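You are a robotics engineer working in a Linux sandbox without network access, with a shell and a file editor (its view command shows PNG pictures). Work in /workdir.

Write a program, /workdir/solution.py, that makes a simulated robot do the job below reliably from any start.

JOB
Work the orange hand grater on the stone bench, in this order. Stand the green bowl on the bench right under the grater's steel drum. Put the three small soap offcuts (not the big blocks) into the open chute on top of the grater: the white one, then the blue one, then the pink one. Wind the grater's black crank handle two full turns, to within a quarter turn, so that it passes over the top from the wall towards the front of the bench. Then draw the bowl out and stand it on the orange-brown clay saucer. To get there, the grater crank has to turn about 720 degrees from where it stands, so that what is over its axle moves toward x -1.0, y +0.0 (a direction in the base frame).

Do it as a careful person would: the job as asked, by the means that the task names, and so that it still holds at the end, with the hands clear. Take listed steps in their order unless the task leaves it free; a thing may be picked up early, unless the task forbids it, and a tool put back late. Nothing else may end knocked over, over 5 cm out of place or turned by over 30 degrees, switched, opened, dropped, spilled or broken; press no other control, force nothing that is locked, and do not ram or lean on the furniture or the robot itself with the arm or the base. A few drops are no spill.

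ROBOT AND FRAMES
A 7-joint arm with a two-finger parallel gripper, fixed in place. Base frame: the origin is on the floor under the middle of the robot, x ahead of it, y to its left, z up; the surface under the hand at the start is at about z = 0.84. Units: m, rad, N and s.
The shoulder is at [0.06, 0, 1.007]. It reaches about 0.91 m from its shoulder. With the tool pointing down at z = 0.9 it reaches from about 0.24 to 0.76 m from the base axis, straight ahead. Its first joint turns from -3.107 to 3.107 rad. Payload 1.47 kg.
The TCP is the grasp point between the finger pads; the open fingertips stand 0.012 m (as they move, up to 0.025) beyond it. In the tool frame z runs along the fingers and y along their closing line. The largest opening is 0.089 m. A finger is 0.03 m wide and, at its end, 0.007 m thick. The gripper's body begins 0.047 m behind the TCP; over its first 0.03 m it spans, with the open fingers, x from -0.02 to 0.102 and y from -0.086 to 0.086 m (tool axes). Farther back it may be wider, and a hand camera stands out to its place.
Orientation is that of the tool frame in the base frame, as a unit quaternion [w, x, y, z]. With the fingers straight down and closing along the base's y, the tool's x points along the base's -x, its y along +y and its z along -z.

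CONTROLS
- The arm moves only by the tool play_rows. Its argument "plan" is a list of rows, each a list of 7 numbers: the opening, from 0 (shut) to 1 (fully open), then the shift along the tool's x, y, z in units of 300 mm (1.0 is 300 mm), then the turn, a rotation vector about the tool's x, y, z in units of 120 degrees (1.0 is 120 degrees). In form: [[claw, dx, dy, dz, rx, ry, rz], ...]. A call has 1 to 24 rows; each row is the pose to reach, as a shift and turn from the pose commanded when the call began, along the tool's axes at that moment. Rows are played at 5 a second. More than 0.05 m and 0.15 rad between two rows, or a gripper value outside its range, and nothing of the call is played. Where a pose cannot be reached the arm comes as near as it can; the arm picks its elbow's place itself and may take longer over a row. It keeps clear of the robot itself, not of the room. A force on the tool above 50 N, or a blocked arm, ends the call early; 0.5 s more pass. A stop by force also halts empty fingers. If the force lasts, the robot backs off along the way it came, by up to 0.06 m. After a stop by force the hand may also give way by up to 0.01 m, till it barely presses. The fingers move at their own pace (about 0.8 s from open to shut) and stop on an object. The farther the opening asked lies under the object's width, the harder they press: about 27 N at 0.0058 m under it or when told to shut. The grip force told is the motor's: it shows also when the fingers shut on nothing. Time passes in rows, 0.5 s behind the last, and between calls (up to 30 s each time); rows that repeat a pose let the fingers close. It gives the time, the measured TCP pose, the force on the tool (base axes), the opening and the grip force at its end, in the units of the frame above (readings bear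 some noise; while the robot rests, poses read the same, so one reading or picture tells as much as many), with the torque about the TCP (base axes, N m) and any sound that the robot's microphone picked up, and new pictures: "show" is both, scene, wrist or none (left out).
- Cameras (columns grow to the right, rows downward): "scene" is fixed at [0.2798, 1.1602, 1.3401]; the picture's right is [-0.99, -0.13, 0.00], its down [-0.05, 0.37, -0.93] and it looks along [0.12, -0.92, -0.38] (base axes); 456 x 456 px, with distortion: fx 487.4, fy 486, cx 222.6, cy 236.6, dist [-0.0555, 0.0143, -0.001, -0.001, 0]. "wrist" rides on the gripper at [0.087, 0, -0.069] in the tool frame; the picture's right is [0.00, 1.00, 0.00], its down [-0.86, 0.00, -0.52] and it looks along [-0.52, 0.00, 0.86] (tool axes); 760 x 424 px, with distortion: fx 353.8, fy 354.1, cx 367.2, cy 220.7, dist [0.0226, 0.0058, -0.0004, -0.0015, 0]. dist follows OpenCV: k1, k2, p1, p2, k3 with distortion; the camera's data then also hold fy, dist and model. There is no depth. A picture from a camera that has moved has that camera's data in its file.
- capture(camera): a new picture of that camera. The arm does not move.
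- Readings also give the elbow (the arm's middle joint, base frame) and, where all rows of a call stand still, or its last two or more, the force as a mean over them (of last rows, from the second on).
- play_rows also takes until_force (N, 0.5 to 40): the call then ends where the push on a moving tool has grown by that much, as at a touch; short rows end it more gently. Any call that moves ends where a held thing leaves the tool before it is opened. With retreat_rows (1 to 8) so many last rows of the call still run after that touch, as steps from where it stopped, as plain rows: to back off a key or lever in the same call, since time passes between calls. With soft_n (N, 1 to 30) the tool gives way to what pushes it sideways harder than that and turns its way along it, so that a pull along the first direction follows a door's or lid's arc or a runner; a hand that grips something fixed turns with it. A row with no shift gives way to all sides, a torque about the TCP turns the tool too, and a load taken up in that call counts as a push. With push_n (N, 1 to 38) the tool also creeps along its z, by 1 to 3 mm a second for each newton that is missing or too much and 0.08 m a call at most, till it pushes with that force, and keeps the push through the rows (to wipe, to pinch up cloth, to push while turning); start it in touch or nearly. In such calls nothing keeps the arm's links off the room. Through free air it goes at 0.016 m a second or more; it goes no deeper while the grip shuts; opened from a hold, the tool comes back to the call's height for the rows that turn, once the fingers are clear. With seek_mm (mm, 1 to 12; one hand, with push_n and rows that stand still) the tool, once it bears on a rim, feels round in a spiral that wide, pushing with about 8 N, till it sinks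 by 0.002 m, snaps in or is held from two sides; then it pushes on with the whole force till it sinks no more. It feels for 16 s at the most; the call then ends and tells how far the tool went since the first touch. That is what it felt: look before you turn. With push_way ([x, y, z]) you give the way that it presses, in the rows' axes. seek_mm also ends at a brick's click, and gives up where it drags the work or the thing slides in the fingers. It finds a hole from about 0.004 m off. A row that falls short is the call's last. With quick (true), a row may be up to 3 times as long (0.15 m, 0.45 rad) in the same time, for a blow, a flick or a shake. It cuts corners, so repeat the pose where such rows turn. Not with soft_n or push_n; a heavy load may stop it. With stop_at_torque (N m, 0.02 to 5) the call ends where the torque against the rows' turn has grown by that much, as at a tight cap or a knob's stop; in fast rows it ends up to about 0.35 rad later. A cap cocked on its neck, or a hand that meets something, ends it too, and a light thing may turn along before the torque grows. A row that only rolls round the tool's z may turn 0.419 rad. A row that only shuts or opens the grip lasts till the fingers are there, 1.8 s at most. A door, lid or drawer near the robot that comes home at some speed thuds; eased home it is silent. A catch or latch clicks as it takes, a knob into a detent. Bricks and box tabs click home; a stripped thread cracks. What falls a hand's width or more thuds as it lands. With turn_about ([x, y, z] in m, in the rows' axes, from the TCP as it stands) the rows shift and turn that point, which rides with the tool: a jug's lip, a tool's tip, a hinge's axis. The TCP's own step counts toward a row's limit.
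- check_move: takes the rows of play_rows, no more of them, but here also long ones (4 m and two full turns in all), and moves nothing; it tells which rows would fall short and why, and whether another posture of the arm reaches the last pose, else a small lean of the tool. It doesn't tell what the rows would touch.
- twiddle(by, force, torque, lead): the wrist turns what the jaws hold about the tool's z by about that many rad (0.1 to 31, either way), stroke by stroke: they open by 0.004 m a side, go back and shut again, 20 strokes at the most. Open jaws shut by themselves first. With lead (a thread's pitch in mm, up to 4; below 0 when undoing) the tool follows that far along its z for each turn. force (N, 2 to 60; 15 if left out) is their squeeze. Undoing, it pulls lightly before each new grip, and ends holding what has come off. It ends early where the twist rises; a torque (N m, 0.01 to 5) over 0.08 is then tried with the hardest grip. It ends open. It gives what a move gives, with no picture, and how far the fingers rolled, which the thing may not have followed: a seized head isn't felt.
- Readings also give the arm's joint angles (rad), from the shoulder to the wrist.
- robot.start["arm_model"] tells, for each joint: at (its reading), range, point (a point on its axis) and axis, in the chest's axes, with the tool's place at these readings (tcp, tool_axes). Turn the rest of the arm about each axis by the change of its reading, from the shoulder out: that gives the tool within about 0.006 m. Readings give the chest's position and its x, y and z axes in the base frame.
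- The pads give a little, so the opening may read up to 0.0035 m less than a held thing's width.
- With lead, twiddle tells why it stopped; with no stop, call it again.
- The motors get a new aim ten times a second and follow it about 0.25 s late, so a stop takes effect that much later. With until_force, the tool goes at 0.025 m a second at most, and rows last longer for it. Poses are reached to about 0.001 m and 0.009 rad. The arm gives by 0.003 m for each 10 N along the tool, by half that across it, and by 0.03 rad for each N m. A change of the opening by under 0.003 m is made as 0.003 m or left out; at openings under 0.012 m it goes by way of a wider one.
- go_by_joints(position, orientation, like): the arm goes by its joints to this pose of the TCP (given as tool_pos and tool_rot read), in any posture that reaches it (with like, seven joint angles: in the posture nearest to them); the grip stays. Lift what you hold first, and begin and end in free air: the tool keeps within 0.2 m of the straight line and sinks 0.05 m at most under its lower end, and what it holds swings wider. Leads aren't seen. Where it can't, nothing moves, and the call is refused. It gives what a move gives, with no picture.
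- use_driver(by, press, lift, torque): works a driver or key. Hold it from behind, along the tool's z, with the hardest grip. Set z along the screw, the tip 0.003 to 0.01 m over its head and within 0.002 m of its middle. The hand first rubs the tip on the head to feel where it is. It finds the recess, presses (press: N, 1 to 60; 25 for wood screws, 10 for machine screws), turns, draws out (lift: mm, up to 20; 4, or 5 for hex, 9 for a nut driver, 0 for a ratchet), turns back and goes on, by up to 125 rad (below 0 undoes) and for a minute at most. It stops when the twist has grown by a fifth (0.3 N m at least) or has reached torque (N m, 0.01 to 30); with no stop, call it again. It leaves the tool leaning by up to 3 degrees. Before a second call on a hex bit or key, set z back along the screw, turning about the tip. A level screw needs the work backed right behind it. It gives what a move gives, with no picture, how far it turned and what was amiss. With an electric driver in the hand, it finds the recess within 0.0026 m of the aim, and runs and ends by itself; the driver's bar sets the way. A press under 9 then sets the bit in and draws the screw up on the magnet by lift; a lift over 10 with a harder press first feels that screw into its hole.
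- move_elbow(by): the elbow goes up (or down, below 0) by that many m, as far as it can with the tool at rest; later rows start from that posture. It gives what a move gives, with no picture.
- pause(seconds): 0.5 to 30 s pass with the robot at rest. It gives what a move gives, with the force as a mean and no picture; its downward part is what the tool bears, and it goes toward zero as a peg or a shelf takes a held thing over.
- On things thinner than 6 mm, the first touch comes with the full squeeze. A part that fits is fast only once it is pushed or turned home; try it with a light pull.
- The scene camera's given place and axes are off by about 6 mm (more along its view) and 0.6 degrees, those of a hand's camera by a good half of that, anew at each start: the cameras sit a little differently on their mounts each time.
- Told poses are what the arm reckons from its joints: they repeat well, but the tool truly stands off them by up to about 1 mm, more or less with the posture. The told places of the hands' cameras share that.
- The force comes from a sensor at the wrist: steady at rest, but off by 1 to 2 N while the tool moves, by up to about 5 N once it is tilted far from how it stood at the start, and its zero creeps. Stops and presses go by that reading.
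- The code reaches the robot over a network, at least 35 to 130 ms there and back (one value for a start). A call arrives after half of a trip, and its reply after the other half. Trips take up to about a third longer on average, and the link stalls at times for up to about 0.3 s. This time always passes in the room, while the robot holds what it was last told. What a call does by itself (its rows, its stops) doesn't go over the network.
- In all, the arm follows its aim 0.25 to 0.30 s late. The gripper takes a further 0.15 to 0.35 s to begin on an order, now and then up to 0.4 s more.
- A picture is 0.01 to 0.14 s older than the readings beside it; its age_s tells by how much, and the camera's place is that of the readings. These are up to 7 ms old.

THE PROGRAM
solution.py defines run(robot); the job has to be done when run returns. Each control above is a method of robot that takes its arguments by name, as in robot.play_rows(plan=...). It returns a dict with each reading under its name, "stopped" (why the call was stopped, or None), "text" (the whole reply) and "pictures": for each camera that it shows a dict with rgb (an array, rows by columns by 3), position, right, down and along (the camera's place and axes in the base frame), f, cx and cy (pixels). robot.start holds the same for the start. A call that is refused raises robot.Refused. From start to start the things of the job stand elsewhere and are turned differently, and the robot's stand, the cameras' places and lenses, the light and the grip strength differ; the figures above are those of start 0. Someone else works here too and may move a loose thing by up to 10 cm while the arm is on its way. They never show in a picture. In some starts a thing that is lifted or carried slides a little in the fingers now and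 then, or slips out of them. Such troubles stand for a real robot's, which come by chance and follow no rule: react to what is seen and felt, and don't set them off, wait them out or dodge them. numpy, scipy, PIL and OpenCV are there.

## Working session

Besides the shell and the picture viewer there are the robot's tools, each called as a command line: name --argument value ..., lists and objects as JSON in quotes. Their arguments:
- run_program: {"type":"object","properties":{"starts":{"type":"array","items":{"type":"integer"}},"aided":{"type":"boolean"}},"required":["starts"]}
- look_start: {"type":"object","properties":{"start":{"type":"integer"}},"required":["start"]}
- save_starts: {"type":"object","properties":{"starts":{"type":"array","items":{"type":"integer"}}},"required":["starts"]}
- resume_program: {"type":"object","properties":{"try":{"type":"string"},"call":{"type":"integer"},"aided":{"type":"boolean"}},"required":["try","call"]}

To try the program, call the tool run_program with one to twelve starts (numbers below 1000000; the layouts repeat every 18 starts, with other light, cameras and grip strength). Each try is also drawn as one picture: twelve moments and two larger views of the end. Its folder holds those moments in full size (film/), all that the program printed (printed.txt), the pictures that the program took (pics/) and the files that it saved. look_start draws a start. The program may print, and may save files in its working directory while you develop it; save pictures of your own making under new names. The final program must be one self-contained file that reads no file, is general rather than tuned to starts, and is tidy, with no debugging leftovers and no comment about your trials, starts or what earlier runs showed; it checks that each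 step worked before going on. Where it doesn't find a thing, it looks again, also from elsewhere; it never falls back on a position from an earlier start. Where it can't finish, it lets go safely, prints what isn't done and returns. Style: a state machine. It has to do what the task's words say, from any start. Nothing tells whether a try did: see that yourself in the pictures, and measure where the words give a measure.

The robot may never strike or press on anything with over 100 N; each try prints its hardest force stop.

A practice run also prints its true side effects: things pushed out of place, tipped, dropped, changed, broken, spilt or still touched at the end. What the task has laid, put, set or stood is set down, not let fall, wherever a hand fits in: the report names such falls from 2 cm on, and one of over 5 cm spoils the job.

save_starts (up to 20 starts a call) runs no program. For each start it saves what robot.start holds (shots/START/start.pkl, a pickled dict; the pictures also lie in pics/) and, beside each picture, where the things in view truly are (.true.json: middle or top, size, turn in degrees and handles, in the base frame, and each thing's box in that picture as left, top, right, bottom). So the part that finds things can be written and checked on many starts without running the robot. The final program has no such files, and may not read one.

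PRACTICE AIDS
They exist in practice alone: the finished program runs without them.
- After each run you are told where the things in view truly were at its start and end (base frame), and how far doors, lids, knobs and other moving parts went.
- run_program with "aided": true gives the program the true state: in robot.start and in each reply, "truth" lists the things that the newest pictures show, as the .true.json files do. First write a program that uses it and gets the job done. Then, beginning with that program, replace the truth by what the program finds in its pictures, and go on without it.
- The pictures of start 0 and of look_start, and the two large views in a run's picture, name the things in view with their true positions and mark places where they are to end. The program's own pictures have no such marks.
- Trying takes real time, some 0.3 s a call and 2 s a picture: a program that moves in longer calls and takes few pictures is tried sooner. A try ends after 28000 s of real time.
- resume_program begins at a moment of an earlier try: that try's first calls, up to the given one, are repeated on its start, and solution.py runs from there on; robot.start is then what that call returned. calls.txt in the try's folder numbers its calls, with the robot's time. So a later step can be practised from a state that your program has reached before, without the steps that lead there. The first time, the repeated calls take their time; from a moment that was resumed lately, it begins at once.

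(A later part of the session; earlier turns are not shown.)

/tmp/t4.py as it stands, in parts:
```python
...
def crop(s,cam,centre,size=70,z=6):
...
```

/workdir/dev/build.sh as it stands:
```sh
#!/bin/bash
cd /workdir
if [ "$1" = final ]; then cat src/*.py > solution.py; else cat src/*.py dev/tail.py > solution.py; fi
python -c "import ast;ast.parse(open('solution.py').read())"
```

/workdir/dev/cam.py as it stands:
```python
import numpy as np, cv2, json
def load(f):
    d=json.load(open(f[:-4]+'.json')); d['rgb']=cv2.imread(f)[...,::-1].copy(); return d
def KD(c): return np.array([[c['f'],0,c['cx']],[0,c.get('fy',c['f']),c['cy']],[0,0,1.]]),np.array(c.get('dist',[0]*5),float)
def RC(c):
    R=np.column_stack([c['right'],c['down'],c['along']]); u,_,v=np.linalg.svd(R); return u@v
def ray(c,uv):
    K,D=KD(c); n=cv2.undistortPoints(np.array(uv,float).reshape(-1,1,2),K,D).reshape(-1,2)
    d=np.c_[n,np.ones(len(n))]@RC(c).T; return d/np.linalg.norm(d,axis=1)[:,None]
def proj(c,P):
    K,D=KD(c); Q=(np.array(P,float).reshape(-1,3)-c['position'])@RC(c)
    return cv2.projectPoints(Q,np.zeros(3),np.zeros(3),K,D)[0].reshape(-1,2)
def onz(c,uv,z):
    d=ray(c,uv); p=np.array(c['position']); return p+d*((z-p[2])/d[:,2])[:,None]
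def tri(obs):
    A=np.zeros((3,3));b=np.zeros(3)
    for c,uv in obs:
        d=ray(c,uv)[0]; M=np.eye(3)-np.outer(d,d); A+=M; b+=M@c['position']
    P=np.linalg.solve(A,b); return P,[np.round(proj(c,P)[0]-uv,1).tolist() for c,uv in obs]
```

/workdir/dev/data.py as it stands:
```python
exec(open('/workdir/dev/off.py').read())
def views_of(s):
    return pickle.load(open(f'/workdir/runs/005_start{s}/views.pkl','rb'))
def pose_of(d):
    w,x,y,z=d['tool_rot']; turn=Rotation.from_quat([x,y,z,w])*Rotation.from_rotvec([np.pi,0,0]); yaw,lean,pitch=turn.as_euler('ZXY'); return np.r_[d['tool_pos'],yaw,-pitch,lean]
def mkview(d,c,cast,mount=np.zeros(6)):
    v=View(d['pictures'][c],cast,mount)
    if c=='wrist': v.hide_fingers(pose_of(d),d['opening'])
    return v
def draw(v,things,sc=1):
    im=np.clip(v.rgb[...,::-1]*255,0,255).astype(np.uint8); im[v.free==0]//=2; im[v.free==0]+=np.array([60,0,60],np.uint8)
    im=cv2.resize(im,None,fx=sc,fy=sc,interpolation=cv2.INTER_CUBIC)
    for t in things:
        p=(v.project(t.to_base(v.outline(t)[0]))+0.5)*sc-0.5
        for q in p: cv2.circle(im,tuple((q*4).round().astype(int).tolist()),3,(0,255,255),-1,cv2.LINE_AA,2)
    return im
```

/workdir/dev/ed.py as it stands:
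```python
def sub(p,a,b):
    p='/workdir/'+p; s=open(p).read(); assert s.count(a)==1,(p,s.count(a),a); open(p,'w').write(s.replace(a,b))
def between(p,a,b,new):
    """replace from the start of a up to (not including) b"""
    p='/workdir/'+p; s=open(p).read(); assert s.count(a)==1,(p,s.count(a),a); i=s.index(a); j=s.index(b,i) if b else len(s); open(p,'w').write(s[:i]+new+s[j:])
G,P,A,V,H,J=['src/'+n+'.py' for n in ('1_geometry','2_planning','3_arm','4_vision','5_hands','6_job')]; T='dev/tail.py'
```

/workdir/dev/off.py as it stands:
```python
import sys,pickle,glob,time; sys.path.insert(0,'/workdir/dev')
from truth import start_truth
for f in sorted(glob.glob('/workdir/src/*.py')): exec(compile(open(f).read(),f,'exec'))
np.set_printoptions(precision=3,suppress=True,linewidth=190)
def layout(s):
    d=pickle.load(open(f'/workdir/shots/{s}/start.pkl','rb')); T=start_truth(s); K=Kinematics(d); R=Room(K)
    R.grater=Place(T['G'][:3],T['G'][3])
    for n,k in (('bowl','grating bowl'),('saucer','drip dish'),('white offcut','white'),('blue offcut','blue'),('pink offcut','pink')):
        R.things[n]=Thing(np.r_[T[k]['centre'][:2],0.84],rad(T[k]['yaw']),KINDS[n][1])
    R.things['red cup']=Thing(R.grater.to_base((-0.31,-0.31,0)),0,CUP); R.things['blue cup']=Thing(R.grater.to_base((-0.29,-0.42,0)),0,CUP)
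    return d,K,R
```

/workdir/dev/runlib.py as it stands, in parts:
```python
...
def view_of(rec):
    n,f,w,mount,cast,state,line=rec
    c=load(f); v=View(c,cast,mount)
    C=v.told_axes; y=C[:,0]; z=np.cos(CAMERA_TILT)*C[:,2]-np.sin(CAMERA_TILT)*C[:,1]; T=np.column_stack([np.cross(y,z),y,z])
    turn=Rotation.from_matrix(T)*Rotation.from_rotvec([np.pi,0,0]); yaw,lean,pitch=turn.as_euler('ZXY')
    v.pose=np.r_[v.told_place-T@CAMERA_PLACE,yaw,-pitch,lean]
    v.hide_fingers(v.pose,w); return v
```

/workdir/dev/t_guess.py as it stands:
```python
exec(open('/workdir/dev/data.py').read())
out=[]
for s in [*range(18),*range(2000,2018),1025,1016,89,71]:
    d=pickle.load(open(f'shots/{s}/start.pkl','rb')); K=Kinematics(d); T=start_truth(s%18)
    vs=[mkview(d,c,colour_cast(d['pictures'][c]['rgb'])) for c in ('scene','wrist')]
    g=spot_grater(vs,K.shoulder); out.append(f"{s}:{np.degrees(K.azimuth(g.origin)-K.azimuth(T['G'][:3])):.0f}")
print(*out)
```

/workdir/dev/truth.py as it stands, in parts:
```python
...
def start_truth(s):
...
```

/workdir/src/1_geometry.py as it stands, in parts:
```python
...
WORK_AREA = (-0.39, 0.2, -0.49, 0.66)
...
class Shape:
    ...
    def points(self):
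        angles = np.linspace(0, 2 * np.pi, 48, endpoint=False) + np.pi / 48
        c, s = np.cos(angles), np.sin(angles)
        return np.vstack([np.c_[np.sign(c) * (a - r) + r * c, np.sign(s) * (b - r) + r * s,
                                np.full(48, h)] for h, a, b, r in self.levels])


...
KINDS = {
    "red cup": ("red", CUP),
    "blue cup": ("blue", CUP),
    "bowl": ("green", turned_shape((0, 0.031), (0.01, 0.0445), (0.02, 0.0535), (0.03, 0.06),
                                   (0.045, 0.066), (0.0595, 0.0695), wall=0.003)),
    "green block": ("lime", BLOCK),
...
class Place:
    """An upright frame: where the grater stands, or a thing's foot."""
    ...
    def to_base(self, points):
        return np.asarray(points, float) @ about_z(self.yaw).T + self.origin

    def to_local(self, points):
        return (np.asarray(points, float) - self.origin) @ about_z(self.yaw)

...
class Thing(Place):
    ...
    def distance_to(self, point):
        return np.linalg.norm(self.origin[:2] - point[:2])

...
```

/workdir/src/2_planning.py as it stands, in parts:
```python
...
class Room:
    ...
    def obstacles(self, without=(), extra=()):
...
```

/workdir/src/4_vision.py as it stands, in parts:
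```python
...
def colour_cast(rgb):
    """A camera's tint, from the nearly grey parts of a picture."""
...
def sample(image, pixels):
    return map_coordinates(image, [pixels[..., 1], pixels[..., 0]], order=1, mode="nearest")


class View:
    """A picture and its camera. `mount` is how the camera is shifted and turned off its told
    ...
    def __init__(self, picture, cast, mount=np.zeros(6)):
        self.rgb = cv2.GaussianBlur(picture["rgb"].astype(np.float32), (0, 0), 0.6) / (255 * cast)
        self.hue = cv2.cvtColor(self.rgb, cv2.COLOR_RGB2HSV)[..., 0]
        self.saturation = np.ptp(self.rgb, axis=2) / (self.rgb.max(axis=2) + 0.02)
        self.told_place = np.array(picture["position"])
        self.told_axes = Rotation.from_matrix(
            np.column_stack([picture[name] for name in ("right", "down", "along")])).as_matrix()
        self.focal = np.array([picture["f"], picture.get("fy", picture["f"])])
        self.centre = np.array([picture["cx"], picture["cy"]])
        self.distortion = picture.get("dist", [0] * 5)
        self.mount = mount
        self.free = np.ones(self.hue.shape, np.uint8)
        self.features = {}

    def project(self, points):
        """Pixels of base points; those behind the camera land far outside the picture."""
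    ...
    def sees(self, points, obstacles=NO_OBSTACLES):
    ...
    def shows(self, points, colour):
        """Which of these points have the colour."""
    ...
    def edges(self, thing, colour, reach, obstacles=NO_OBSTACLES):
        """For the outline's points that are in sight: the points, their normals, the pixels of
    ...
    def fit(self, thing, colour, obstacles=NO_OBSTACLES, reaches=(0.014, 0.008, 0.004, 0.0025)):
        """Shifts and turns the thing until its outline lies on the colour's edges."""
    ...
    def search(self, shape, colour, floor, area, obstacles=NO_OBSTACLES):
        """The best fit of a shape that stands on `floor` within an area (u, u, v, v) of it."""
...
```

```bash
cd /workdir && cat > dev/t_bench.py <<'EOF'
"""Detection rates on the early pictures of all runs. usage: variant gain [names]"""
exec(open('/workdir/dev/runlib.py').read())
from multiprocessing import Pool
variant,gain=sys.argv[1],float(sys.argv[2]); names=[n if n in KINDS else n+' offcut' for n in sys.argv[3].split(',')]
if os.path.exists(f'/workdir/dev/var_{variant}.py'): exec(open(f'/workdir/dev/var_{variant}.py').read())
_load=load
def load(f):
    c=_load(f); c['rgb']=np.clip(c['rgb']*(gain*np.array([1.03,1,0.97]) if gain!=1 else 1),0,255).astype(np.uint8); return c
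seen={}
for rd in sorted(glob.glob('runs/*_start*')):
    s=int(rd.split('start')[-1]); pngs=sorted(glob.glob(f'{rd}/pics/*_wrist.png'),key=lambda f:int(os.path.basename(f).split('_')[0]))
    if len(pngs)>=12 and 'run 005' not in rd: seen[s]=pngs
def job(s):
    pngs=seen[s]; d,K,R=layout(s%18); cast=colour_cast(load(pngs[0])['rgb']); out=[]
    for k in ((7,8,9,10) if s!=3021 else range(7,21)):
        v=view_of((0,pngs[k],0.089,np.zeros(6),cast,'',''))
        for n in names:
            t=R.things[n]; obs=R.obstacles([n]); vis=v.sees(t.to_base(t.shape.points[::8]),obs).all()
            f=v.search(t.shape,KINDS[n][0],R.grater,WORK_AREA,obs); out.append((s,k,n,vis,f.score,f.distance_to(t.origin)))
    return out
with Pool(2) as p: res=sum(p.map(job,sorted(seen)),[])
for n in names:
    r=[x for x in res if x[2]==n]; vis=[x for x in r if x[3]]; ok=[x for x in vis if x[4]>=0.68 and x[5]<0.016]
    best={s:max([x[4] for x in vis if x[0]==s and x[5]<0.016],default=0) for s in {x[0] for x in vis}}
    print(variant,gain,n,f'found {len(ok)}/{len(vis)} err {1000*np.median([x[5] for x in ok]):.1f} false',[(x[0],x[1],round(x[4],2)) for x in r if x[4]>=0.62 and x[5]>0.03],'weak starts',{s:round(float(b),2) for s,b in best.items() if b<0.78})
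EOF
cat > dev/var_fade.py <<'EOF'
_init=View.__init__
def init(self,picture,cast,mount=np.zeros(6)):
    _init(self,picture,cast,mount)
    raw=cv2.GaussianBlur(picture["rgb"].astype(np.float32),(0,0),0.6)/255
    self.rgb=raw/cast**(1-raw**6)
    self.hue=cv2.cvtColor(self.rgb,cv2.COLOR_RGB2HSV)[...,0]; self.saturation=np.ptp(self.rgb,axis=2)/(self.rgb.max(axis=2)+0.02)
View.__init__=init
EOF
export OMP_NUM_THREADS=1 OPENBLAS_NUM_THREADS=1; time python dev/t_bench.py old 1 white,pink,blue,saucer,bowl; python dev/t_bench.py fade 1 white,pink,blue,saucer,bowl
```

```text
old 1.0 white offcut found 96/103 err 4.0 false [] weak starts {3021: 0.31}
old 1.0 pink offcut found 100/101 err 4.7 false [] weak starts {3015: 0.75}
old 1.0 blue offcut found 95/95 err 4.1 false [] weak starts {}
old 1.0 saucer found 78/78 err 4.1 false [] weak starts {}
old 1.0 bowl found 61/61 err 3.8 false [] weak starts {}
fade 1.0 white offcut found 100/103 err 3.9 false [] weak starts {}
fade 1.0 pink offcut found 100/101 err 4.7 false [] weak starts {3015: 0.75}
fade 1.0 blue offcut found 95/95 err 4.1 false [] weak starts {}
fade 1.0 saucer found 78/78 err 4.1 false [] weak starts {}
fade 1.0 bowl found 61/61 err 3.8 false [] weak starts {}
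real	1m19.719s
user	2m33.004s
sys	0m3.212s
```

```bash
cd /workdir && cat dev/var_fade.py > dev/var_fade2.py && cat >> dev/var_fade2.py <<'EOF'
_feat=View.feature
def feature(self,colour):
    if colour=='white' and colour not in self.features:
        least=np.minimum(self.rgb.min(axis=2),1)
        self.features[colour]=(np.log(least+0.05)+0.3*least**5)/0.3
    return _feat(self,colour)
View.feature=feature
EOF
export OMP_NUM_THREADS=1 OPENBLAS_NUM_THREADS=1; python dev/t_bench.py fade2 1 white;  for v in old fade fade2; do python dev/t_bench.py $v 1.1 white,pink; done; python dev/t_bench.py fade2 1.1 blue,saucer,bowl; python dev/t_bench.py fade2 0.7 white,pink,blue,saucer,bowl
```

```text
fade2 1.0 white offcut found 101/103 err 3.9 false [] weak starts {}
old 1.1 white offcut found 91/103 err 4.2 false [] weak starts {69: 0.57, 3021: 0.0, 1020: 0.62}
old 1.1 pink offcut found 96/101 err 4.7 false [] weak starts {3015: 0.75, 1014: 0.67}
fade 1.1 white offcut found 98/103 err 4.0 false [] weak starts {}
fade 1.1 pink offcut found 97/101 err 4.7 false [] weak starts {3015: 0.75}
fade2 1.1 white offcut found 99/103 err 4.0 false [(3021, 20, np.float64(0.62))] weak starts {}
fade2 1.1 pink offcut found 97/101 err 4.7 false [] weak starts {3015: 0.75}
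fade2 1.1 blue offcut found 95/95 err 4.1 false [] weak starts {}
fade2 1.1 saucer found 78/78 err 4.1 false [] weak starts {}
fade2 1.1 bowl found 61/61 err 3.8 false [] weak starts {}
fade2 0.7 white offcut found 98/103 err 4.0 false [] weak starts {}
fade2 0.7 pink offcut found 100/101 err 4.7 false [] weak starts {}
fade2 0.7 blue offcut found 95/95 err 4.1 false [] weak starts {}
fade2 0.7 saucer found 78/78 err 4.1 false [] weak starts {}
fade2 0.7 bowl found 61/61 err 3.8 false [] weak starts {}
```

```bash
cd /workdir && cat > /tmp/e.py <<'EOF'
exec(open('/workdir/dev/ed.py').read())
sub(V,'''        self.rgb = cv2.GaussianBlur(picture["rgb"].astype(np.float32), (0, 0), 0.6) / (255 * cast)
''','''        raw = cv2.GaussianBlur(picture["rgb"].astype(np.float32), (0, 0), 0.6) / 255
        self.rgb = raw / cast ** (1 - raw ** 6)  # highlights lose their tint as they burn out
''')
EOF
python /tmp/e.py; cat > dev/t_rank.py <<'EOF'
exec(open('/workdir/dev/data.py').read())
import os
rows=[]
for s in sorted(map(int,os.listdir('shots'))):
    d=pickle.load(open(f'shots/{s}/start.pkl','rb')); im=d['pictures']['wrist']['rgb']; c=colour_cast(im); g=im[...,1].astype(np.float32)
    hp=g-cv2.GaussianBlur(g,(0,0),1.5); noise=np.median(np.abs(hp)); sharp=np.quantile(np.abs(hp),0.99)
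    rows.append((s,np.quantile(g,0.9),(im.max(axis=2)>=250).mean(),np.log(c[0]/c[2]),c[1],noise,sharp))
a=np.array(rows)
for i,n in enumerate(('q90','clip','rb','green','noise','sharp'),1):
    o=a[np.argsort(a[:,i])]; print(n,'low',[(int(r[0]),round(float(r[i]),2)) for r in o[:4]],'high',[(int(r[0]),round(float(r[i]),2)) for r in o[-5:]])
print(len(a))
EOF
python dev/t_rank.py
```

```text
q90 low [(4009, 141.0), (4016, 142.0), (4007, 146.0), (15, 150.0)] high [(17, 235.0), (4017, 235.0), (2008, 239.0), (3021, 240.0), (2014, 242.0)]
clip low [(5, 0.0), (15, 0.0), (12, 0.0), (71, 0.0)] high [(4018, 0.05), (2008, 0.08), (2007, 0.08), (2014, 0.11), (3021, 0.18)]
rb low [(2004, -0.03), (4, 0.03), (4017, 0.04), (4001, 0.06)] high [(4018, 0.26), (1025, 0.26), (2010, 0.29), (1, 0.36), (2007, 0.37)]
green low [(4007, 0.99), (15, 0.99), (2007, 0.99), (4005, 1.0)] high [(1, 1.03), (2014, 1.04), (2004, 1.04), (0, 1.04), (14, 1.04)]
noise low [(4006, 0.7), (2003, 0.75), (17, 0.77), (1, 0.78)] high [(71, 1.58), (2006, 1.59), (4015, 1.63), (2011, 1.73), (4013, 1.78)]
sharp low [(2016, 16.33), (4000, 16.51), (4014, 16.69), (15, 17.0)] high [(4003, 34.13), (2017, 36.02), (17, 36.83), (7, 37.02), (4, 39.98)]
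60
```

save_starts --starts '[4019,4020,4021,4022,4023,4024,4025,4026,4027,4028,4029,4030,4031,4032,4033,4034,4035,4036,4037,4038]'

```text
shots/4019: start.pkl, pics/000_scene.true.json, pics/000_wrist.true.json
shots/4020: start.pkl, pics/000_scene.true.json, pics/000_wrist.true.json
shots/4021: start.pkl, pics/000_scene.true.json, pics/000_wrist.true.json
shots/4022: start.pkl, pics/000_scene.true.json, pics/000_wrist.true.json
shots/4023: start.pkl, pics/000_scene.true.json, pics/000_wrist.true.json
shots/4024: start.pkl, pics/000_scene.true.json, pics/000_wrist.true.json
shots/4025: start.pkl, pics/000_scene.true.json, pics/000_wrist.true.json
shots/4026: start.pkl, pics/000_scene.true.json, pics/000_wrist.true.json
shots/4027: start.pkl, pics/000_scene.true.json, pics/000_wrist.true.json
shots/4028: start.pkl, pics/000_scene.true.json, pics/000_wrist.true.json
shots/4029: start.pkl, pics/000_scene.true.json, pics/000_wrist.true.json
shots/4030: start.pkl, pics/000_scene.true.json, pics/000_wrist.true.json
shots/4031: start.pkl, pics/000_scene.true.json, pics/000_wrist.true.json
shots/4032: start.pkl, pics/000_scene.true.json, pics/000_wrist.true.json
shots/4033: start.pkl, pics/000_scene.true.json, pics/000_wrist.true.json
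shots/4034: start.pkl, pics/000_scene.true.json, pics/000_wrist.true.json
shots/4035: start.pkl, pics/000_scene.true.json, pics/000_wrist.true.json
shots/4036: start.pkl, pics/000_scene.true.json, pics/000_wrist.true.json
shots/4037: start.pkl, pics/000_scene.true.json, pics/000_wrist.true.json
shots/4038: start.pkl, pics/000_scene.true.json, pics/000_wrist.true.json
```

save_starts --starts '[4039,4040,4041,4042,4043,4044,4045,4046,4047,4048,4049,4050,4051,4052,4053,4054,4055,4056,4057,4058]'

```text
shots/4039: start.pkl, pics/000_scene.true.json, pics/000_wrist.true.json
shots/4040: start.pkl, pics/000_scene.true.json, pics/000_wrist.true.json
shots/4041: start.pkl, pics/000_scene.true.json, pics/000_wrist.true.json
shots/4042: start.pkl, pics/000_scene.true.json, pics/000_wrist.true.json
shots/4043: start.pkl, pics/000_scene.true.json, pics/000_wrist.true.json
shots/4044: start.pkl, pics/000_scene.true.json, pics/000_wrist.true.json
shots/4045: start.pkl, pics/000_scene.true.json, pics/000_wrist.true.json
shots/4046: start.pkl, pics/000_scene.true.json, pics/000_wrist.true.json
shots/4047: start.pkl, pics/000_scene.true.json, pics/000_wrist.true.json
shots/4048: start.pkl, pics/000_scene.true.json, pics/000_wrist.true.json
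shots/4049: start.pkl, pics/000_scene.true.json, pics/000_wrist.true.json
shots/4050: start.pkl, pics/000_scene.true.json, pics/000_wrist.true.json
shots/4051: start.pkl, pics/000_scene.true.json, pics/000_wrist.true.json
shots/4052: start.pkl, pics/000_scene.true.json, pics/000_wrist.true.json
shots/4053: start.pkl, pics/000_scene.true.json, pics/000_wrist.true.json
shots/4054: start.pkl, pics/000_scene.true.json, pics/000_wrist.true.json
shots/4055: start.pkl, pics/000_scene.true.json, pics/000_wrist.true.json
shots/4056: start.pkl, pics/000_scene.true.json, pics/000_wrist.true.json
shots/4057: start.pkl, pics/000_scene.true.json, pics/000_wrist.true.json
shots/4058: start.pkl, pics/000_scene.true.json, pics/000_wrist.true.json
```

```bash
cd /workdir && python dev/t_rank.py; sed -i 's/for s in \[\*range(18),\*range(2000,2018),1025,1016,89,71\]/for s in [*range(4000,4059),3021]/' dev/t_guess.py; python dev/t_guess.py
```

```text
q90 low [(4009, 141.0), (4016, 142.0), (4007, 146.0), (15, 150.0)] high [(2014, 242.0), (4036, 246.0), (4031, 249.0), (4028, 252.0), (4055, 255.0)]
clip low [(5, 0.0), (15, 0.0), (12, 0.0), (71, 0.0)] high [(2014, 0.11), (4042, 0.13), (4028, 0.17), (3021, 0.18), (4055, 0.41)]
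rb low [(2004, -0.03), (4032, -0.01), (4, 0.03), (4036, 0.04)] high [(4041, 0.31), (4042, 0.33), (4034, 0.34), (1, 0.36), (2007, 0.37)]
green low [(4037, 0.98), (4007, 0.99), (15, 0.99), (2007, 0.99)] high [(2014, 1.04), (2004, 1.04), (0, 1.04), (14, 1.04), (4045, 1.04)]
noise low [(4055, 0.61), (4057, 0.69), (4006, 0.7), (4019, 0.74)] high [(4056, 1.83), (4037, 1.9), (4038, 1.93), (4025, 1.97), (4029, 1.99)]
sharp low [(4019, 14.6), (4047, 14.77), (4041, 15.94), (2016, 16.33)] high [(4037, 35.93), (2017, 36.02), (17, 36.83), (7, 37.02), (4, 39.98)]
100
4000:-0 4001:0 4002:1 4003:1 4004:-0 4005:2 4006:-3 4007:-62 4008:-0 4009:14 4010:-38 4011:0 4012:10 4013:2 4014:-0 4015:1 4016:1 4017:-0 4018:-2 4019:-1 4020:3 4021:1 4022:-1 4023:0 4024:1 4025:1 4026:2 4027:0 4028:0 4029:-55 4030:-3 4031:0 4032:-1 4033:0 4034:7 4035:5 4036:-1 4037:3 4038:-5 4039:-0 4040:10 4041:-0 4042:-2 4043:1 4044:2 4045:0 4046:0 4047:-0 4048:-2 4049:0 4050:1 4051:1 4052:-1 4053:0 4054:-1 4055:1 4056:1 4057:6 4058:0 3021:-0
```

```bash
cd /workdir && cat > dev/t_starts.py <<'EOF'
"""Detection in the start's hand picture. usage: variant names [starts]"""
exec(open('/workdir/dev/runlib.py').read())
from multiprocessing import Pool
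variant=sys.argv[1]; names=[n if n in KINDS else n+' offcut' for n in sys.argv[2].split(',')]
if os.path.exists(f'/workdir/dev/var_{variant}.py'): exec(open(f'/workdir/dev/var_{variant}.py').read())
def job(s):
    d=pickle.load(open(f'shots/{s}/start.pkl','rb')); _,K,R=layout(s%18); v=mkview(d,'wrist',colour_cast(d['pictures']['wrist']['rgb'])); out=[]
    for n in names:
        t=R.things[n]; obs=R.obstacles([n]); vis=v.sees(t.to_base(t.shape.points[::8]),obs).all()
        f=v.search(t.shape,KINDS[n][0],R.grater,WORK_AREA,obs); out.append((s,n,vis,round(float(f.score),2),round(float(f.distance_to(t.origin)),3)))
    return out
with Pool(2) as p: res=sum(p.map(job,[int(a) for a in sys.argv[3:]] or sorted(map(int,os.listdir('shots')))),[])
for n in names:
    r=[x for x in res if x[1]==n]; vis=[x for x in r if x[2]]; bad=[x for x in vis if x[3]<0.72 or x[4]>0.018]
    print(variant,n,len(vis),'visible; weak',[(x[0],x[3],x[4]) for x in bad],'false',[(x[0],x[3]) for x in r if x[3]>=0.62 and x[4]>0.03])
EOF
export OMP_NUM_THREADS=1 OPENBLAS_NUM_THREADS=1; python dev/t_starts.py cur white,pink,blue,saucer,bowl; python - <<'EOF'
from PIL import Image
import numpy as np
ims=[np.array(Image.open(f'/workdir/shots/{s}/pics/000_wrist.png').convert('RGB')) for s in (4055,4028,4042,2007,4009,4029)]
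Image.fromarray(np.vstack([np.hstack(ims[i:i+2]) for i in range(0,6,2)])).resize((1330,1113)).save('/tmp/show.png')
EOF
```

```text
cur white offcut 95 visible; weak [(2016, 0.51, 0.009), (3021, 0.52, 0.013), (4052, 0.46, 0.005)] false []
cur pink offcut 85 visible; weak [(2007, 0.55, 0.003), (4005, 0.61, 0.004), (4041, 0.55, 0.005), (4056, 0.66, 0.006)] false []
cur blue offcut 88 visible; weak [] false []
cur saucer 72 visible; weak [(4, 1.0, 0.02)] false []
cur bowl 92 visible; weak [] false []
```

View /tmp/show.png

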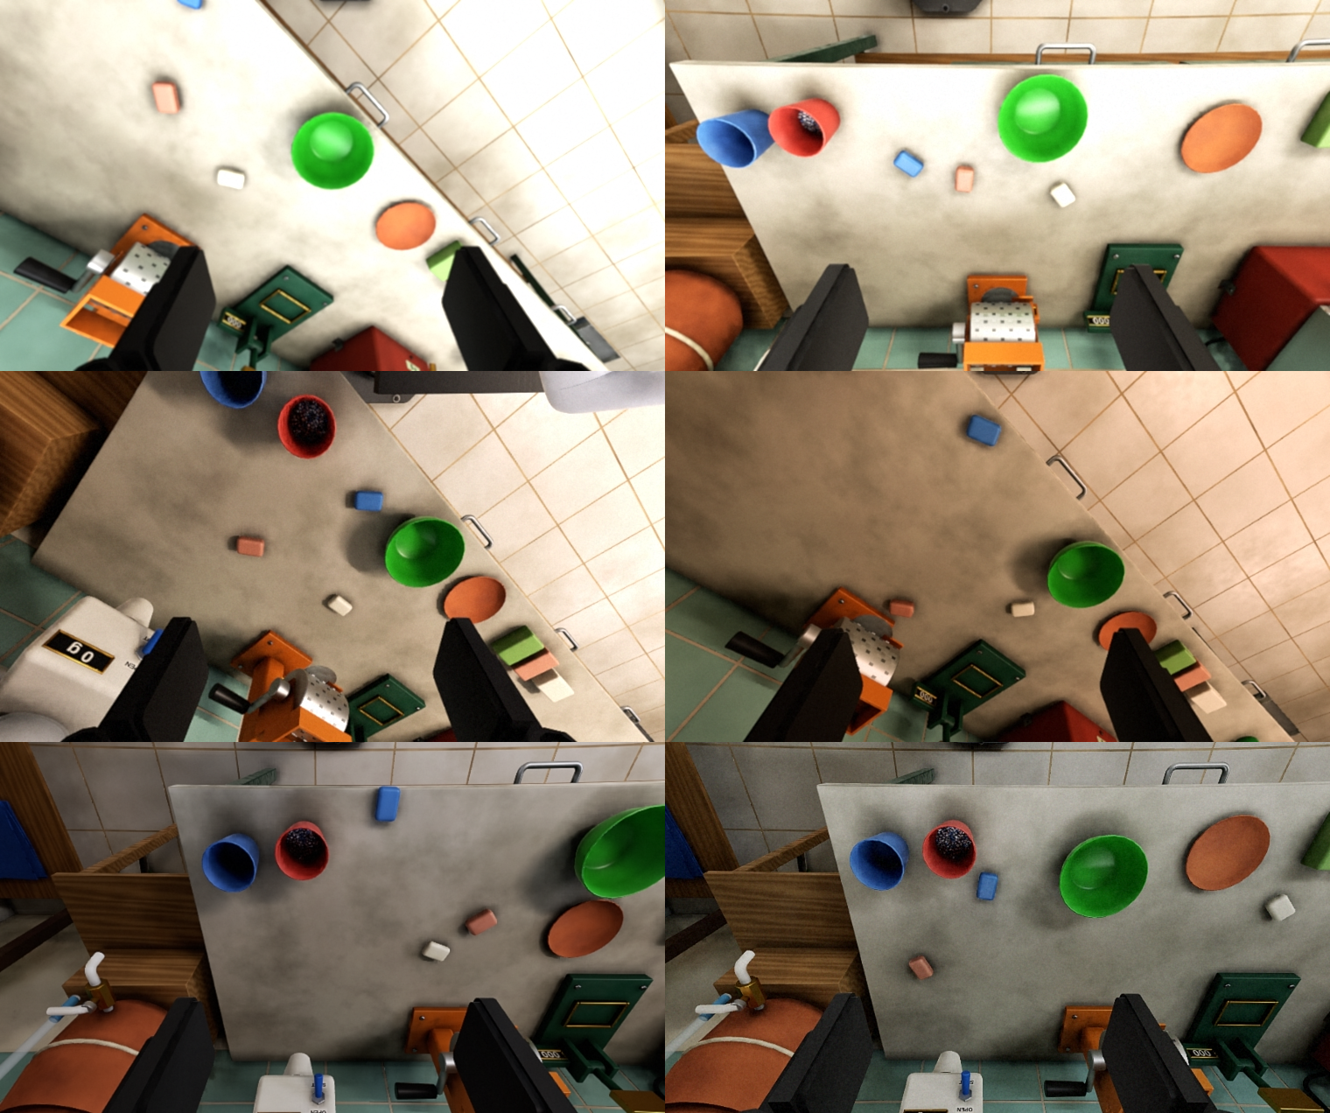

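```bash
cd /workdir && cat > dev/var_iter.py <<'EOF'
def colour_cast(rgb):
    pixels = rgb.reshape(-1, 3).astype(np.float32)
    top = pixels.max(axis=1)
    pixels, cast = pixels[(top > 50) & (top < 225)], np.ones(3, np.float32)
    for least in (0.55, 0.7, 0.8):
        balanced = pixels / cast
        grey = pixels[balanced.min(axis=1) > least * balanced.max(axis=1)]
        if len(grey):
            cast = np.median(grey / grey.mean(axis=1, keepdims=True), axis=0)
    return cast
EOF
cat > dev/t_cast.py <<'EOF'
exec(open('/workdir/dev/runlib.py').read())
old=colour_cast; exec(open('dev/var_iter.py').read()); rows=[]
for s in sorted(map(int,os.listdir('shots'))):
    d=pickle.load(open(f'shots/{s}/start.pkl','rb')); T=start_truth(s%18); G=Place(T['G'][:3],T['G'][3]); r=[s]
    u,v_=np.meshgrid(np.arange(-0.37,0.1,0.005),np.arange(-0.45,0.5,0.005)); P=G.to_base(np.c_[u.ravel(),v_.ravel(),0*u.ravel()])
    for cam in ('wrist','scene'):
        im=d['pictures'][cam]['rgb']
        for f in (old,colour_cast):
            v=mkview(d,cam,f(im)); p=v.project(P[v.sees(P)]).round().astype(int); c=np.median(v.rgb[p[:,1],p[:,0]]/v.rgb[p[:,1],p[:,0]].mean(1,keepdims=True).clip(1e-3),axis=0); r.append(np.log(c[0]/c[2]))
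    rows.append(r)
a=np.array(rows); print('residual bench tint (log R/B): wrist old,new; scene old,new'); print(np.quantile(a[:,1:],(0,.05,.5,.95,1),axis=0))
print(a[np.argsort(-np.abs(a[:,1]))[:6]]); print(a[np.argsort(-np.abs(a[:,2]))[:4]])
EOF
export OMP_NUM_THREADS=1 OPENBLAS_NUM_THREADS=1; python dev/t_cast.py; python dev/t_starts.py iter white,pink,blue,saucer,bowl; python dev/t_bench.py iter 1 white,pink,blue,saucer,bowl
```

```text
residual bench tint (log R/B): wrist old,new; scene old,new
[[-0.019 -0.023  0.029  0.019]
 [ 0.005  0.     0.041  0.034]
 [ 0.033  0.02   0.091  0.071]
 [ 0.083  0.051  0.163  0.128]
 [ 0.205  0.066  0.194  0.179]]
[[2007.       0.205    0.021    0.106    0.056]
 [4018.       0.194    0.012    0.156    0.128]
 [4041.       0.107    0.043    0.164    0.088]
 [1025.       0.095    0.029    0.17     0.158]
 [  71.       0.089    0.053    0.194    0.177]
 [2001.       0.083    0.063    0.121    0.098]]
[[   5.       0.07     0.066    0.092    0.086]
 [4019.       0.067    0.063    0.093    0.069]
 [2001.       0.083    0.063    0.121    0.098]
 [  71.       0.089    0.053    0.194    0.177]]
iter white offcut 95 visible; weak [(2016, 0.51, 0.009), (3021, 0.52, 0.013), (4052, 0.46, 0.005)] false []
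iter pink offcut 85 visible; weak [(4005, 0.63, 0.004), (4041, 0.58, 0.004), (4056, 0.49, 0.008)] false []
iter blue offcut 88 visible; weak [] false []
iter saucer 72 visible; weak [(4, 1.0, 0.02)] false []
iter bowl 92 visible; weak [] false []
iter 1.0 white offcut found 100/103 err 3.9 false [] weak starts {}
iter 1.0 pink offcut found 100/101 err 4.7 false [] weak starts {3015: 0.75}
iter 1.0 blue offcut found 95/95 err 4.1 false [] weak starts {}
iter 1.0 saucer found 78/78 err 4.1 false [] weak starts {}
iter 1.0 bowl found 61/61 err 3.8 false [] weak starts {}
```

```bash
cd /workdir && cat > /tmp/e.py <<'EOF'
exec(open('/workdir/dev/ed.py').read())
between(V,'def colour_cast(rgb):','def sample(','''def colour_cast(rgb):
    """A camera's tint, from the nearly grey mid-tones of a picture."""
    pixels = rgb.reshape(-1, 3).astype(np.float32)
    top = pixels.max(axis=1)
    pixels, cast = pixels[(top > 50) & (top < 225)], np.ones(3, np.float32)
    for least in (0.55, 0.7, 0.8):
        balanced = pixels / cast
        grey = pixels[balanced.min(axis=1) > least * balanced.max(axis=1)]
        if len(grey):
            cast = np.median(grey / grey.mean(axis=1, keepdims=True), axis=0)
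    return cast


''')
EOF
python /tmp/e.py; cat > dev/t_weak.py <<'EOF'
exec(open('/workdir/dev/runlib.py').read())
ims=[];fs=[]
for s,n in ((2016,'white'),(3021,'white'),(4052,'white'),(4005,'pink'),(4041,'pink'),(4056,'pink')):
    d=pickle.load(open(f'shots/{s}/start.pkl','rb')); _,K,R=layout(s%18); v=mkview(d,'wrist',colour_cast(d['pictures']['wrist']['rgb'])); t=R.things[n+' offcut']; obs=R.obstacles([n+' offcut'])
    f=v.fit(t,n,obs); pts,_,_,steps=v.edges(f,n,0.0018,obs)
    inner=f.to_base(np.vstack([(0,0,0.008)+sh*(pts-(0,0,0.008)) for sh in (0.3,0.6,0.85)])); px=v.project(inner).round().astype(int)
    print(s,n,R.grater.to_local(t.origin),f'fit {f.score:.2f} shows {v.shows(inner,n).mean():.2f} sat',np.quantile(v.saturation[px[:,1],px[:,0]],(.1,.5,.9)),'hue',np.quantile((v.hue[px[:,1],px[:,0]]+180)%360-180,(.1,.5,.9)).round(),'steps',np.quantile(steps,(.1,.3,.5,.9)))
    x,y=v.project(t.origin[None])[0].astype(int); crop=lambda im: cv2.resize(np.pad(im,((40,40),(40,40),(0,0)))[y:y+80,x:x+80],None,fx=3,fy=3)
    ims.append(crop(draw(v,[]))); ft=v.feature(n); ft=(ft-np.median(ft[y-30:y+30,x-30:x+30]))*0.5+0.5 if n=='white' else ft; fs.append(crop(cv2.cvtColor((255*ft.clip(0,1)).astype(np.uint8),cv2.COLOR_GRAY2BGR)))
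cv2.imwrite('/tmp/show.png',np.vstack([np.hstack(ims),np.hstack(fs)]))
EOF
python dev/t_weak.py
```

```text
2016 white [-0.108  0.366  0.   ] fit 0.53 shows 0.94 sat [0.005 0.015 0.15 ] hue [-108.  -72.   46.] steps [-0.244  0.574  1.043  1.304]
3021 white [-0.186  0.289  0.   ] fit 0.52 shows 1.00 sat [0.001 0.003 0.043] hue [-160.  -90.    4.] steps [0.135 0.247 0.633 2.104]
4052 white [-0.193  0.319  0.   ] fit 0.49 shows 1.00 sat [0.012 0.019 0.03 ] hue [-149. -136.   51.] steps [0.006 0.565 0.894 2.324]
4005 pink [0.021 0.052 0.   ] fit 0.62 shows 0.98 sat [0.343 0.444 0.496] hue [ 9. 10. 12.] steps [0.166 0.574 0.71  0.85 ]
4041 pink [0.021 0.052 0.   ] fit 0.57 shows 0.92 sat [0.367 0.46  0.499] hue [11. 12. 16.] steps [0.142 0.718 0.835 0.987]
4056 pink [-0.359 -0.004  0.   ] fit 0.63 shows 0.43 sat [0.103 0.124 0.282] hue [13. 16. 19.] steps [0.506 0.599 0.769 0.893]
```

View /tmp/show.png

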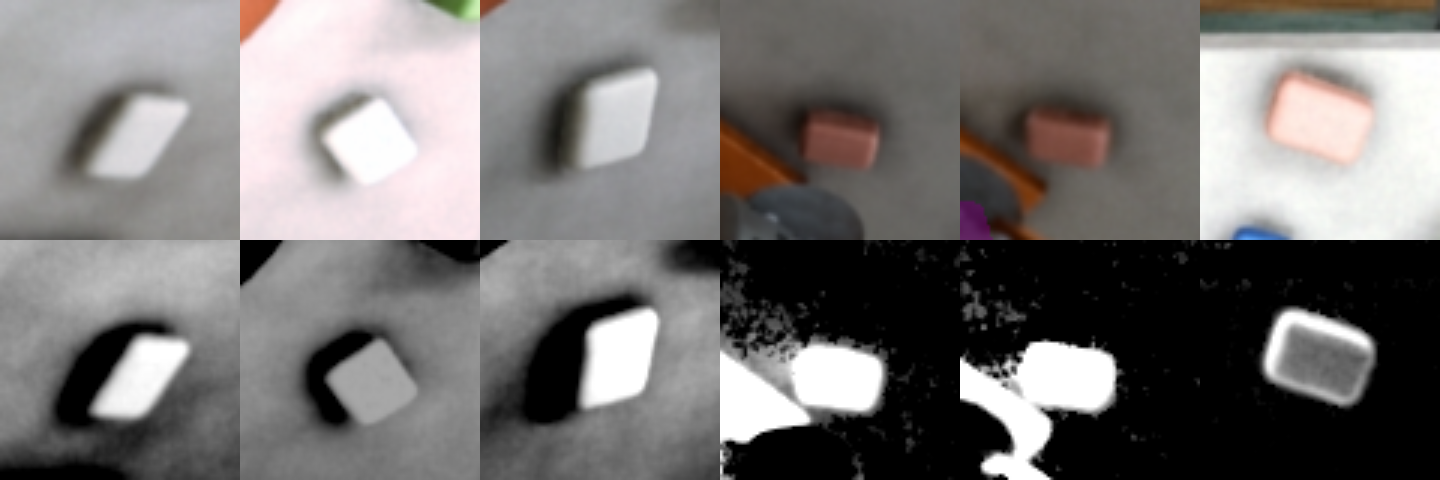

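```bash
cd /workdir && dev/build.sh
```

```text
(no output)
```

run_program --starts '[4055,4028,3021,4056,2007,4007]' --aided true

```text
start 4055: the program ran to its end; ended at 588 s after 302 calls; force stops 0; side effects: none; picture: runs/033_start4055/film.png
truly, at the start (base frame, m): grating bowl middle [0.439, -0.067, 0.87], turned 24.0 degrees; grater bowl spot top [0.577, -0.337, 0.84], turned 45.0 degrees; soap offcut middle [0.514, -0.262, 0.848], turned 74.0 degrees; grater chute top [0.598, -0.358, 1.089], turned 45.0 degrees; soap offcut middle [0.207, -0.269, 0.849], turned 160.0 degrees; soap offcut middle [0.359, -0.344, 0.851], turned -3.0 degrees; grater crank middle [0.596, -0.367, 1.04], turned to -0.0 degrees (shut 0.0, open 360.0); drip dish middle [0.632, 0.093, 0.847], turned 130.0 degrees
truly, at the end (base frame, m): grating bowl middle [0.628, 0.094, 0.874], turned 50.0 degrees; grater bowl spot top [0.577, -0.337, 0.84], turned 45.0 degrees; soap offcut middle [0.566, -0.375, 1.096], turned 135.0 degrees; soap offcut middle [0.59, -0.351, 1.098], turned -45.0 degrees; grater crank middle [0.596, -0.367, 1.04], turned to 719.6 degrees (shut 0.0, open 360.0); drip dish middle [0.632, 0.093, 0.847], turned 130.0 degrees; doser gate lever middle [0.384, -0.547, 1.092], turned to -0.0 degrees (shut 0.0, open 60.0)
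truly, parts that move: grater crank turns from 0 (shut) to 360 (open) degrees: -0 at the start, -0 to 719.6 on the way, 719.6 at the end; doser gate lever turns from 0 (shut) to 60 (open) degrees: -0 at the start, -0 to -0 on the way, -0 at the end; doser lever turns from 0 (shut) to 46 (open) degrees: -0 at the start, -0 to -0 on the way, -0 at the end; soap press lever turns from 0 (shut) to 82 (open) degrees: -0 at the start, -0 to -0 on the way, -0 at the end; melter valve turns from 0 (shut) to 90 (open) degrees: 0 at the start, 0 to 0 on the way, 0 at the end; right soap bench drawer slides from 0 (shut) to 321 (open) mm: 0 at the start, 0 to 0 on the way, 0 at the end; middle soap bench drawer slides from 0 (shut) to 321 (open) mm: 0 at the start, 0 to 0 on the way, 0 at the end
feed: stopped in row 9: the held thing left the tool; the commanded pose is now the measured one
feed: stopped in row 9: the held thing left the tool; the commanded pose is now the measured one
The job is done.

start 4028: the program ran to its end; ended at 438 s after 223 calls; force stops 0; side effects: none; picture: runs/033_start4028/film.png
truly, at the start (base frame, m): grating bowl middle [0.354, 0.231, 0.87], turned -121.0 degrees; grater bowl spot top [0.646, 0.17, 0.84], turned 90.0 degrees; soap offcut middle [0.518, 0.294, 0.848], turned -143.0 degrees; grater chute top [0.676, 0.17, 1.089], turned 90.0 degrees; soap offcut middle [0.451, 0.0, 0.849], turned -130.0 degrees; soap offcut middle [0.482, 0.102, 0.851], turned 173.0 degrees; grater crank middle [0.68, 0.162, 1.04], turned to -0.0 degrees (shut 0.0, open 360.0); drip dish middle [0.404, 0.554, 0.847], turned -35.0 degrees
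truly, at the end (base frame, m): grating bowl middle [0.4, 0.555, 0.874], turned -116.0 degrees; grater bowl spot top [0.646, 0.17, 0.84], turned 90.0 degrees; soap offcut middle [0.665, 0.136, 1.096], turned -180.0 degrees; soap offcut middle [0.665, 0.171, 1.097], turned -180.0 degrees; grater crank middle [0.68, 0.162, 1.04], turned to 720.3 degrees (shut 0.0, open 360.0); drip dish middle [0.404, 0.554, 0.847], turned -35.0 degrees; doser gate lever middle [0.659, -0.115, 1.092], turned to -0.0 degrees (shut 0.0, open 60.0)
truly, parts that move: grater crank turns from 0 (shut) to 360 (open) degrees: -0 at the start, -0 to 720.3 on the way, 720.3 at the end; doser gate lever turns from 0 (shut) to 60 (open) degrees: -0 at the start, -0 to -0 on the way, -0 at the end; doser lever turns from 0 (shut) to 46 (open) degrees: -0 at the start, -0 to -0 on the way, -0 at the end; soap press lever turns from 0 (shut) to 82 (open) degrees: -0 at the start, -0 to -0 on the way, -0 at the end; melter valve turns from 0 (shut) to 90 (open) degrees: 0 at the start, 0 to 0 on the way, 0 at the end; right soap bench drawer slides from 0 (shut) to 321 (open) mm: 0 at the start, 0 to 0 on the way, 0 at the end
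The job is done.

start 3021: the program ran to its end; ended at 610 s after 299 calls; force stops 0; side effects: none; picture: runs/033_start3021/film.png
truly, at the start (base frame, m): grating bowl middle [0.414, 0.203, 0.87], turned 139.0 degrees; grater bowl spot top [0.646, 0.27, 0.84], turned 90.0 degrees; soap offcut middle [0.49, 0.559, 0.848], turned -135.0 degrees; grater chute top [0.676, 0.27, 1.089], turned 90.0 degrees; soap offcut middle [0.447, 0.016, 0.849], turned -9.0 degrees; soap offcut middle [0.63, -0.122, 0.851], turned -155.0 degrees; grater crank middle [0.68, 0.262, 1.04], turned to -0.0 degrees (shut 0.0, open 360.0); drip dish middle [0.39, 0.42, 0.847], turned -73.0 degrees; doser gate lever middle [0.659, -0.015, 1.092], turned to -0.0 degrees (shut 0.0, open 60.0)
truly, at the end (base frame, m): grating bowl middle [0.387, 0.42, 0.874], turned 141.0 degrees; grater bowl spot top [0.646, 0.27, 0.84], turned 90.0 degrees; soap offcut middle [0.665, 0.235, 1.096], turned 0.0 degrees; soap offcut middle [0.665, 0.271, 1.098], turned 0.0 degrees; grater crank middle [0.68, 0.262, 1.04], turned to 719.5 degrees (shut 0.0, open 360.0); drip dish middle [0.39, 0.42, 0.847], turned -73.0 degrees; doser gate lever middle [0.659, -0.015, 1.092], turned to -0.0 degrees (shut 0.0, open 60.0); powder pot middle [0.366, -0.04, 0.88], turned 90.0 degrees
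truly, parts that move: grater crank turns from 0 (shut) to 360 (open) degrees: -0 at the start, -0.1 to 719.5 on the way, 719.5 at the end; doser gate lever turns from 0 (shut) to 60 (open) degrees: -0 at the start, -0 to -0 on the way, -0 at the end; doser lever turns from 0 (shut) to 46 (open) degrees: -0 at the start, -0 to -0 on the way, -0 at the end; soap press lever turns from 0 (shut) to 82 (open) degrees: -0 at the start, -0 to -0 on the way, -0 at the end; right soap bench drawer slides from 0 (shut) to 321 (open) mm: 0 at the start, 0 to 0 on the way, 0 at the end; clay filter tap turns from 0 (shut) to 90 (open) degrees: 0 at the start, 0 to 0 on the way, 0 at the end
make_room: stopped in row 7: the held thing left the tool; the commanded pose is now the measured one
feed: stopped in row 12: the held thing left the tool; the commanded pose is now the measured one
feed: stopped in row 5: the held thing left the tool; the commanded pose is now the measured one
The job is done.

start 4056: the program ran to its end; ended at 520 s after 257 calls; force stops 0; side effects: none; picture: runs/033_start4056/film.png
truly, at the start (base frame, m): grating bowl middle [0.395, 0.379, 0.87], turned -157.0 degrees; grater bowl spot top [0.596, 0.27, 0.84], turned 90.0 degrees; soap offcut middle [0.572, 0.417, 0.848], turned 129.0 degrees; grater chute top [0.626, 0.27, 1.089], turned 90.0 degrees; soap offcut middle [0.352, 0.232, 0.849], turned 164.0 degrees; soap offcut middle [0.267, 0.266, 0.851], turned -109.0 degrees; grater crank middle [0.63, 0.262, 1.04], turned to -0.0 degrees (shut 0.0, open 360.0); drip dish middle [0.319, 0.603, 0.847], turned -25.0 degrees
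truly, at the end (base frame, m): grating bowl middle [0.317, 0.602, 0.874], turned -156.0 degrees; grater bowl spot top [0.596, 0.27, 0.84], turned 90.0 degrees; soap offcut middle [0.615, 0.236, 1.096], turned -180.0 degrees; soap offcut middle [0.615, 0.271, 1.097], turned -180.0 degrees; grater crank middle [0.63, 0.262, 1.04], turned to 721.3 degrees (shut 0.0, open 360.0); drip dish middle [0.319, 0.603, 0.847], turned -25.0 degrees; doser gate lever middle [0.609, -0.015, 1.092], turned to -0.0 degrees (shut 0.0, open 60.0); powder pot middle [0.316, -0.04, 0.88], turned 90.0 degrees; doser lever middle [0.693, -0.132, 1.203], turned to -0.0 degrees (shut 0.0, open 46.0)
truly, parts that move: grater crank turns from 0 (shut) to 360 (open) degrees: -0 at the start, -0 to 721.3 on the way, 721.3 at the end; doser gate lever turns from 0 (shut) to 60 (open) degrees: -0 at the start, -0 to -0 on the way, -0 at the end; doser lever turns from 0 (shut) to 46 (open) degrees: -0 at the start, -0 to -0 on the way, -0 at the end; soap press lever turns from 0 (shut) to 82 (open) degrees: -0 at the start, -0 to -0 on the way, -0 at the end; melter valve turns from 0 (shut) to 90 (open) degrees: 0 at the start, 0 to 0 on the way, 0 at the end; right soap bench drawer slides from 0 (shut) to 321 (open) mm: 0 at the start, 0 to 0 on the way, 0 at the end; middle soap bench drawer slides from 0 (shut) to 321 (open) mm: 0 at the start, 0 to 0 on the way, 0 at the end
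The job is done.

start 2007: the program ran to its end; ended at 986 s after 359 calls; force stops 0; side effects: none; picture: runs/033_start2007/film.png
truly, at the start (base frame, m): grating bowl middle [0.54, 0.098, 0.87], turned 138.0 degrees; grater bowl spot top [0.577, -0.266, 0.84], turned 45.0 degrees; soap offcut middle [0.654, -0.005, 0.848], turned -82.0 degrees; soap offcut middle [0.297, -0.088, 0.849], turned 68.0 degrees; soap offcut middle [0.65, -0.265, 0.851], turned -103.0 degrees; grater crank middle [0.596, -0.296, 1.04], turned to -0.0 degrees (shut 0.0, open 360.0); drip dish middle [0.722, 0.235, 0.847], turned -125.0 degrees
truly, at the end (base frame, m): grating bowl middle [0.721, 0.237, 0.874], turned 140.0 degrees; grater bowl spot top [0.577, -0.266, 0.84], turned 45.0 degrees; soap offcut middle [0.566, -0.304, 1.096], turned 135.0 degrees; soap offcut middle [0.591, -0.28, 1.097], turned 135.0 degrees; grater crank middle [0.596, -0.296, 1.04], turned to 720.0 degrees (shut 0.0, open 360.0); drip dish middle [0.722, 0.235, 0.847], turned -125.0 degrees; doser gate lever middle [0.384, -0.476, 1.092], turned to -0.0 degrees (shut 0.0, open 60.0)
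truly, parts that move: grater crank turns from 0 (shut) to 360 (open) degrees: -0 at the start, -0 to 720 on the way, 720 at the end; doser gate lever turns from 0 (shut) to 60 (open) degrees: -0 at the start, -0 to -0 on the way, -0 at the end; doser lever turns from 0 (shut) to 46 (open) degrees: -0 at the start, -0 to -0 on the way, -0 at the end; soap press lever turns from 0 (shut) to 82 (open) degrees: -0 at the start, -0 to -0 on the way, -0 at the end; melter valve turns from 0 (shut) to 90 (open) degrees: 0 at the start, 0 to 0 on the way, 0 at the end; right soap bench drawer slides from 0 (shut) to 321 (open) mm: 0 at the start, 0 to 0 on the way, 0 at the end; middle soap bench drawer slides from 0 (shut) to 321 (open) mm: 0 at the start, 0 to 0 on the way, 0 at the end
feed: stopped in row 12: the force on the tool changed by as much as was asked; the commanded pose now lies on the row's line, as far along as the tool got
The job is done.

start 4007: the program ran to its end; ended at 498 s after 246 calls; force stops 0; side effects: none; picture: runs/033_start4007/film.png
truly, at the start (base frame, m): grating bowl middle [0.387, 0.189, 0.87], turned -175.0 degrees; grater bowl spot top [0.646, 0.17, 0.84], turned 90.0 degrees; soap offcut middle [0.512, 0.289, 0.848], turned -141.0 degrees; soap offcut middle [0.333, 0.044, 0.849], turned 123.0 degrees; soap offcut middle [0.637, -0.115, 0.851], turned -130.0 degrees; grater crank middle [0.68, 0.162, 1.04], turned to -0.0 degrees (shut 0.0, open 360.0); drip dish middle [0.358, 0.47, 0.847], turned -175.0 degrees; powder pot middle [0.366, -0.14, 0.88], turned 90.0 degrees; doser gate lever middle [0.659, -0.115, 1.092], turned to -0.0 degrees (shut 0.0, open 60.0)
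truly, at the end (base frame, m): grating bowl middle [0.354, 0.47, 0.874], turned -173.0 degrees; grater bowl spot top [0.646, 0.17, 0.84], turned 90.0 degrees; soap offcut middle [0.665, 0.136, 1.096], turned -180.0 degrees; soap offcut middle [0.665, 0.17, 1.097], turned -180.0 degrees; grater crank middle [0.68, 0.162, 1.04], turned to 718.8 degrees (shut 0.0, open 360.0); drip dish middle [0.358, 0.47, 0.847], turned -175.0 degrees; doser gate lever middle [0.659, -0.115, 1.092], turned to -0.0 degrees (shut 0.0, open 60.0); powder pot middle [0.366, -0.14, 0.88], turned 90.0 degrees
truly, parts that move: grater crank turns from 0 (shut) to 360 (open) degrees: -0 at the start, -0 to 718.8 on the way, 718.8 at the end; doser gate lever turns from 0 (shut) to 60 (open) degrees: -0 at the start, -0 to -0 on the way, -0 at the end; doser lever turns from 0 (shut) to 46 (open) degrees: -0 at the start, -0 to -0 on the way, -0 at the end; soap press lever turns from 0 (shut) to 82 (open) degrees: -0 at the start, -0 to -0 on the way, -0 at the end; melter valve turns from 0 (shut) to 90 (open) degrees: 0 at the start, 0 to 0 on the way, 0 at the end; clay filter tap turns from 0 (shut) to 90 (open) degrees: 0 at the start, 0 to 0 on the way, 0 at the end; right soap bench drawer slides from 0 (shut) to 321 (open) mm: 0 at the start, 0 to 0 on the way, 0 at the end; middle soap bench drawer slides from 0 (shut) to 321 (open) mm: 0 at the start, 0 to 0 on the way, 0 at the end
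The job is done.
```

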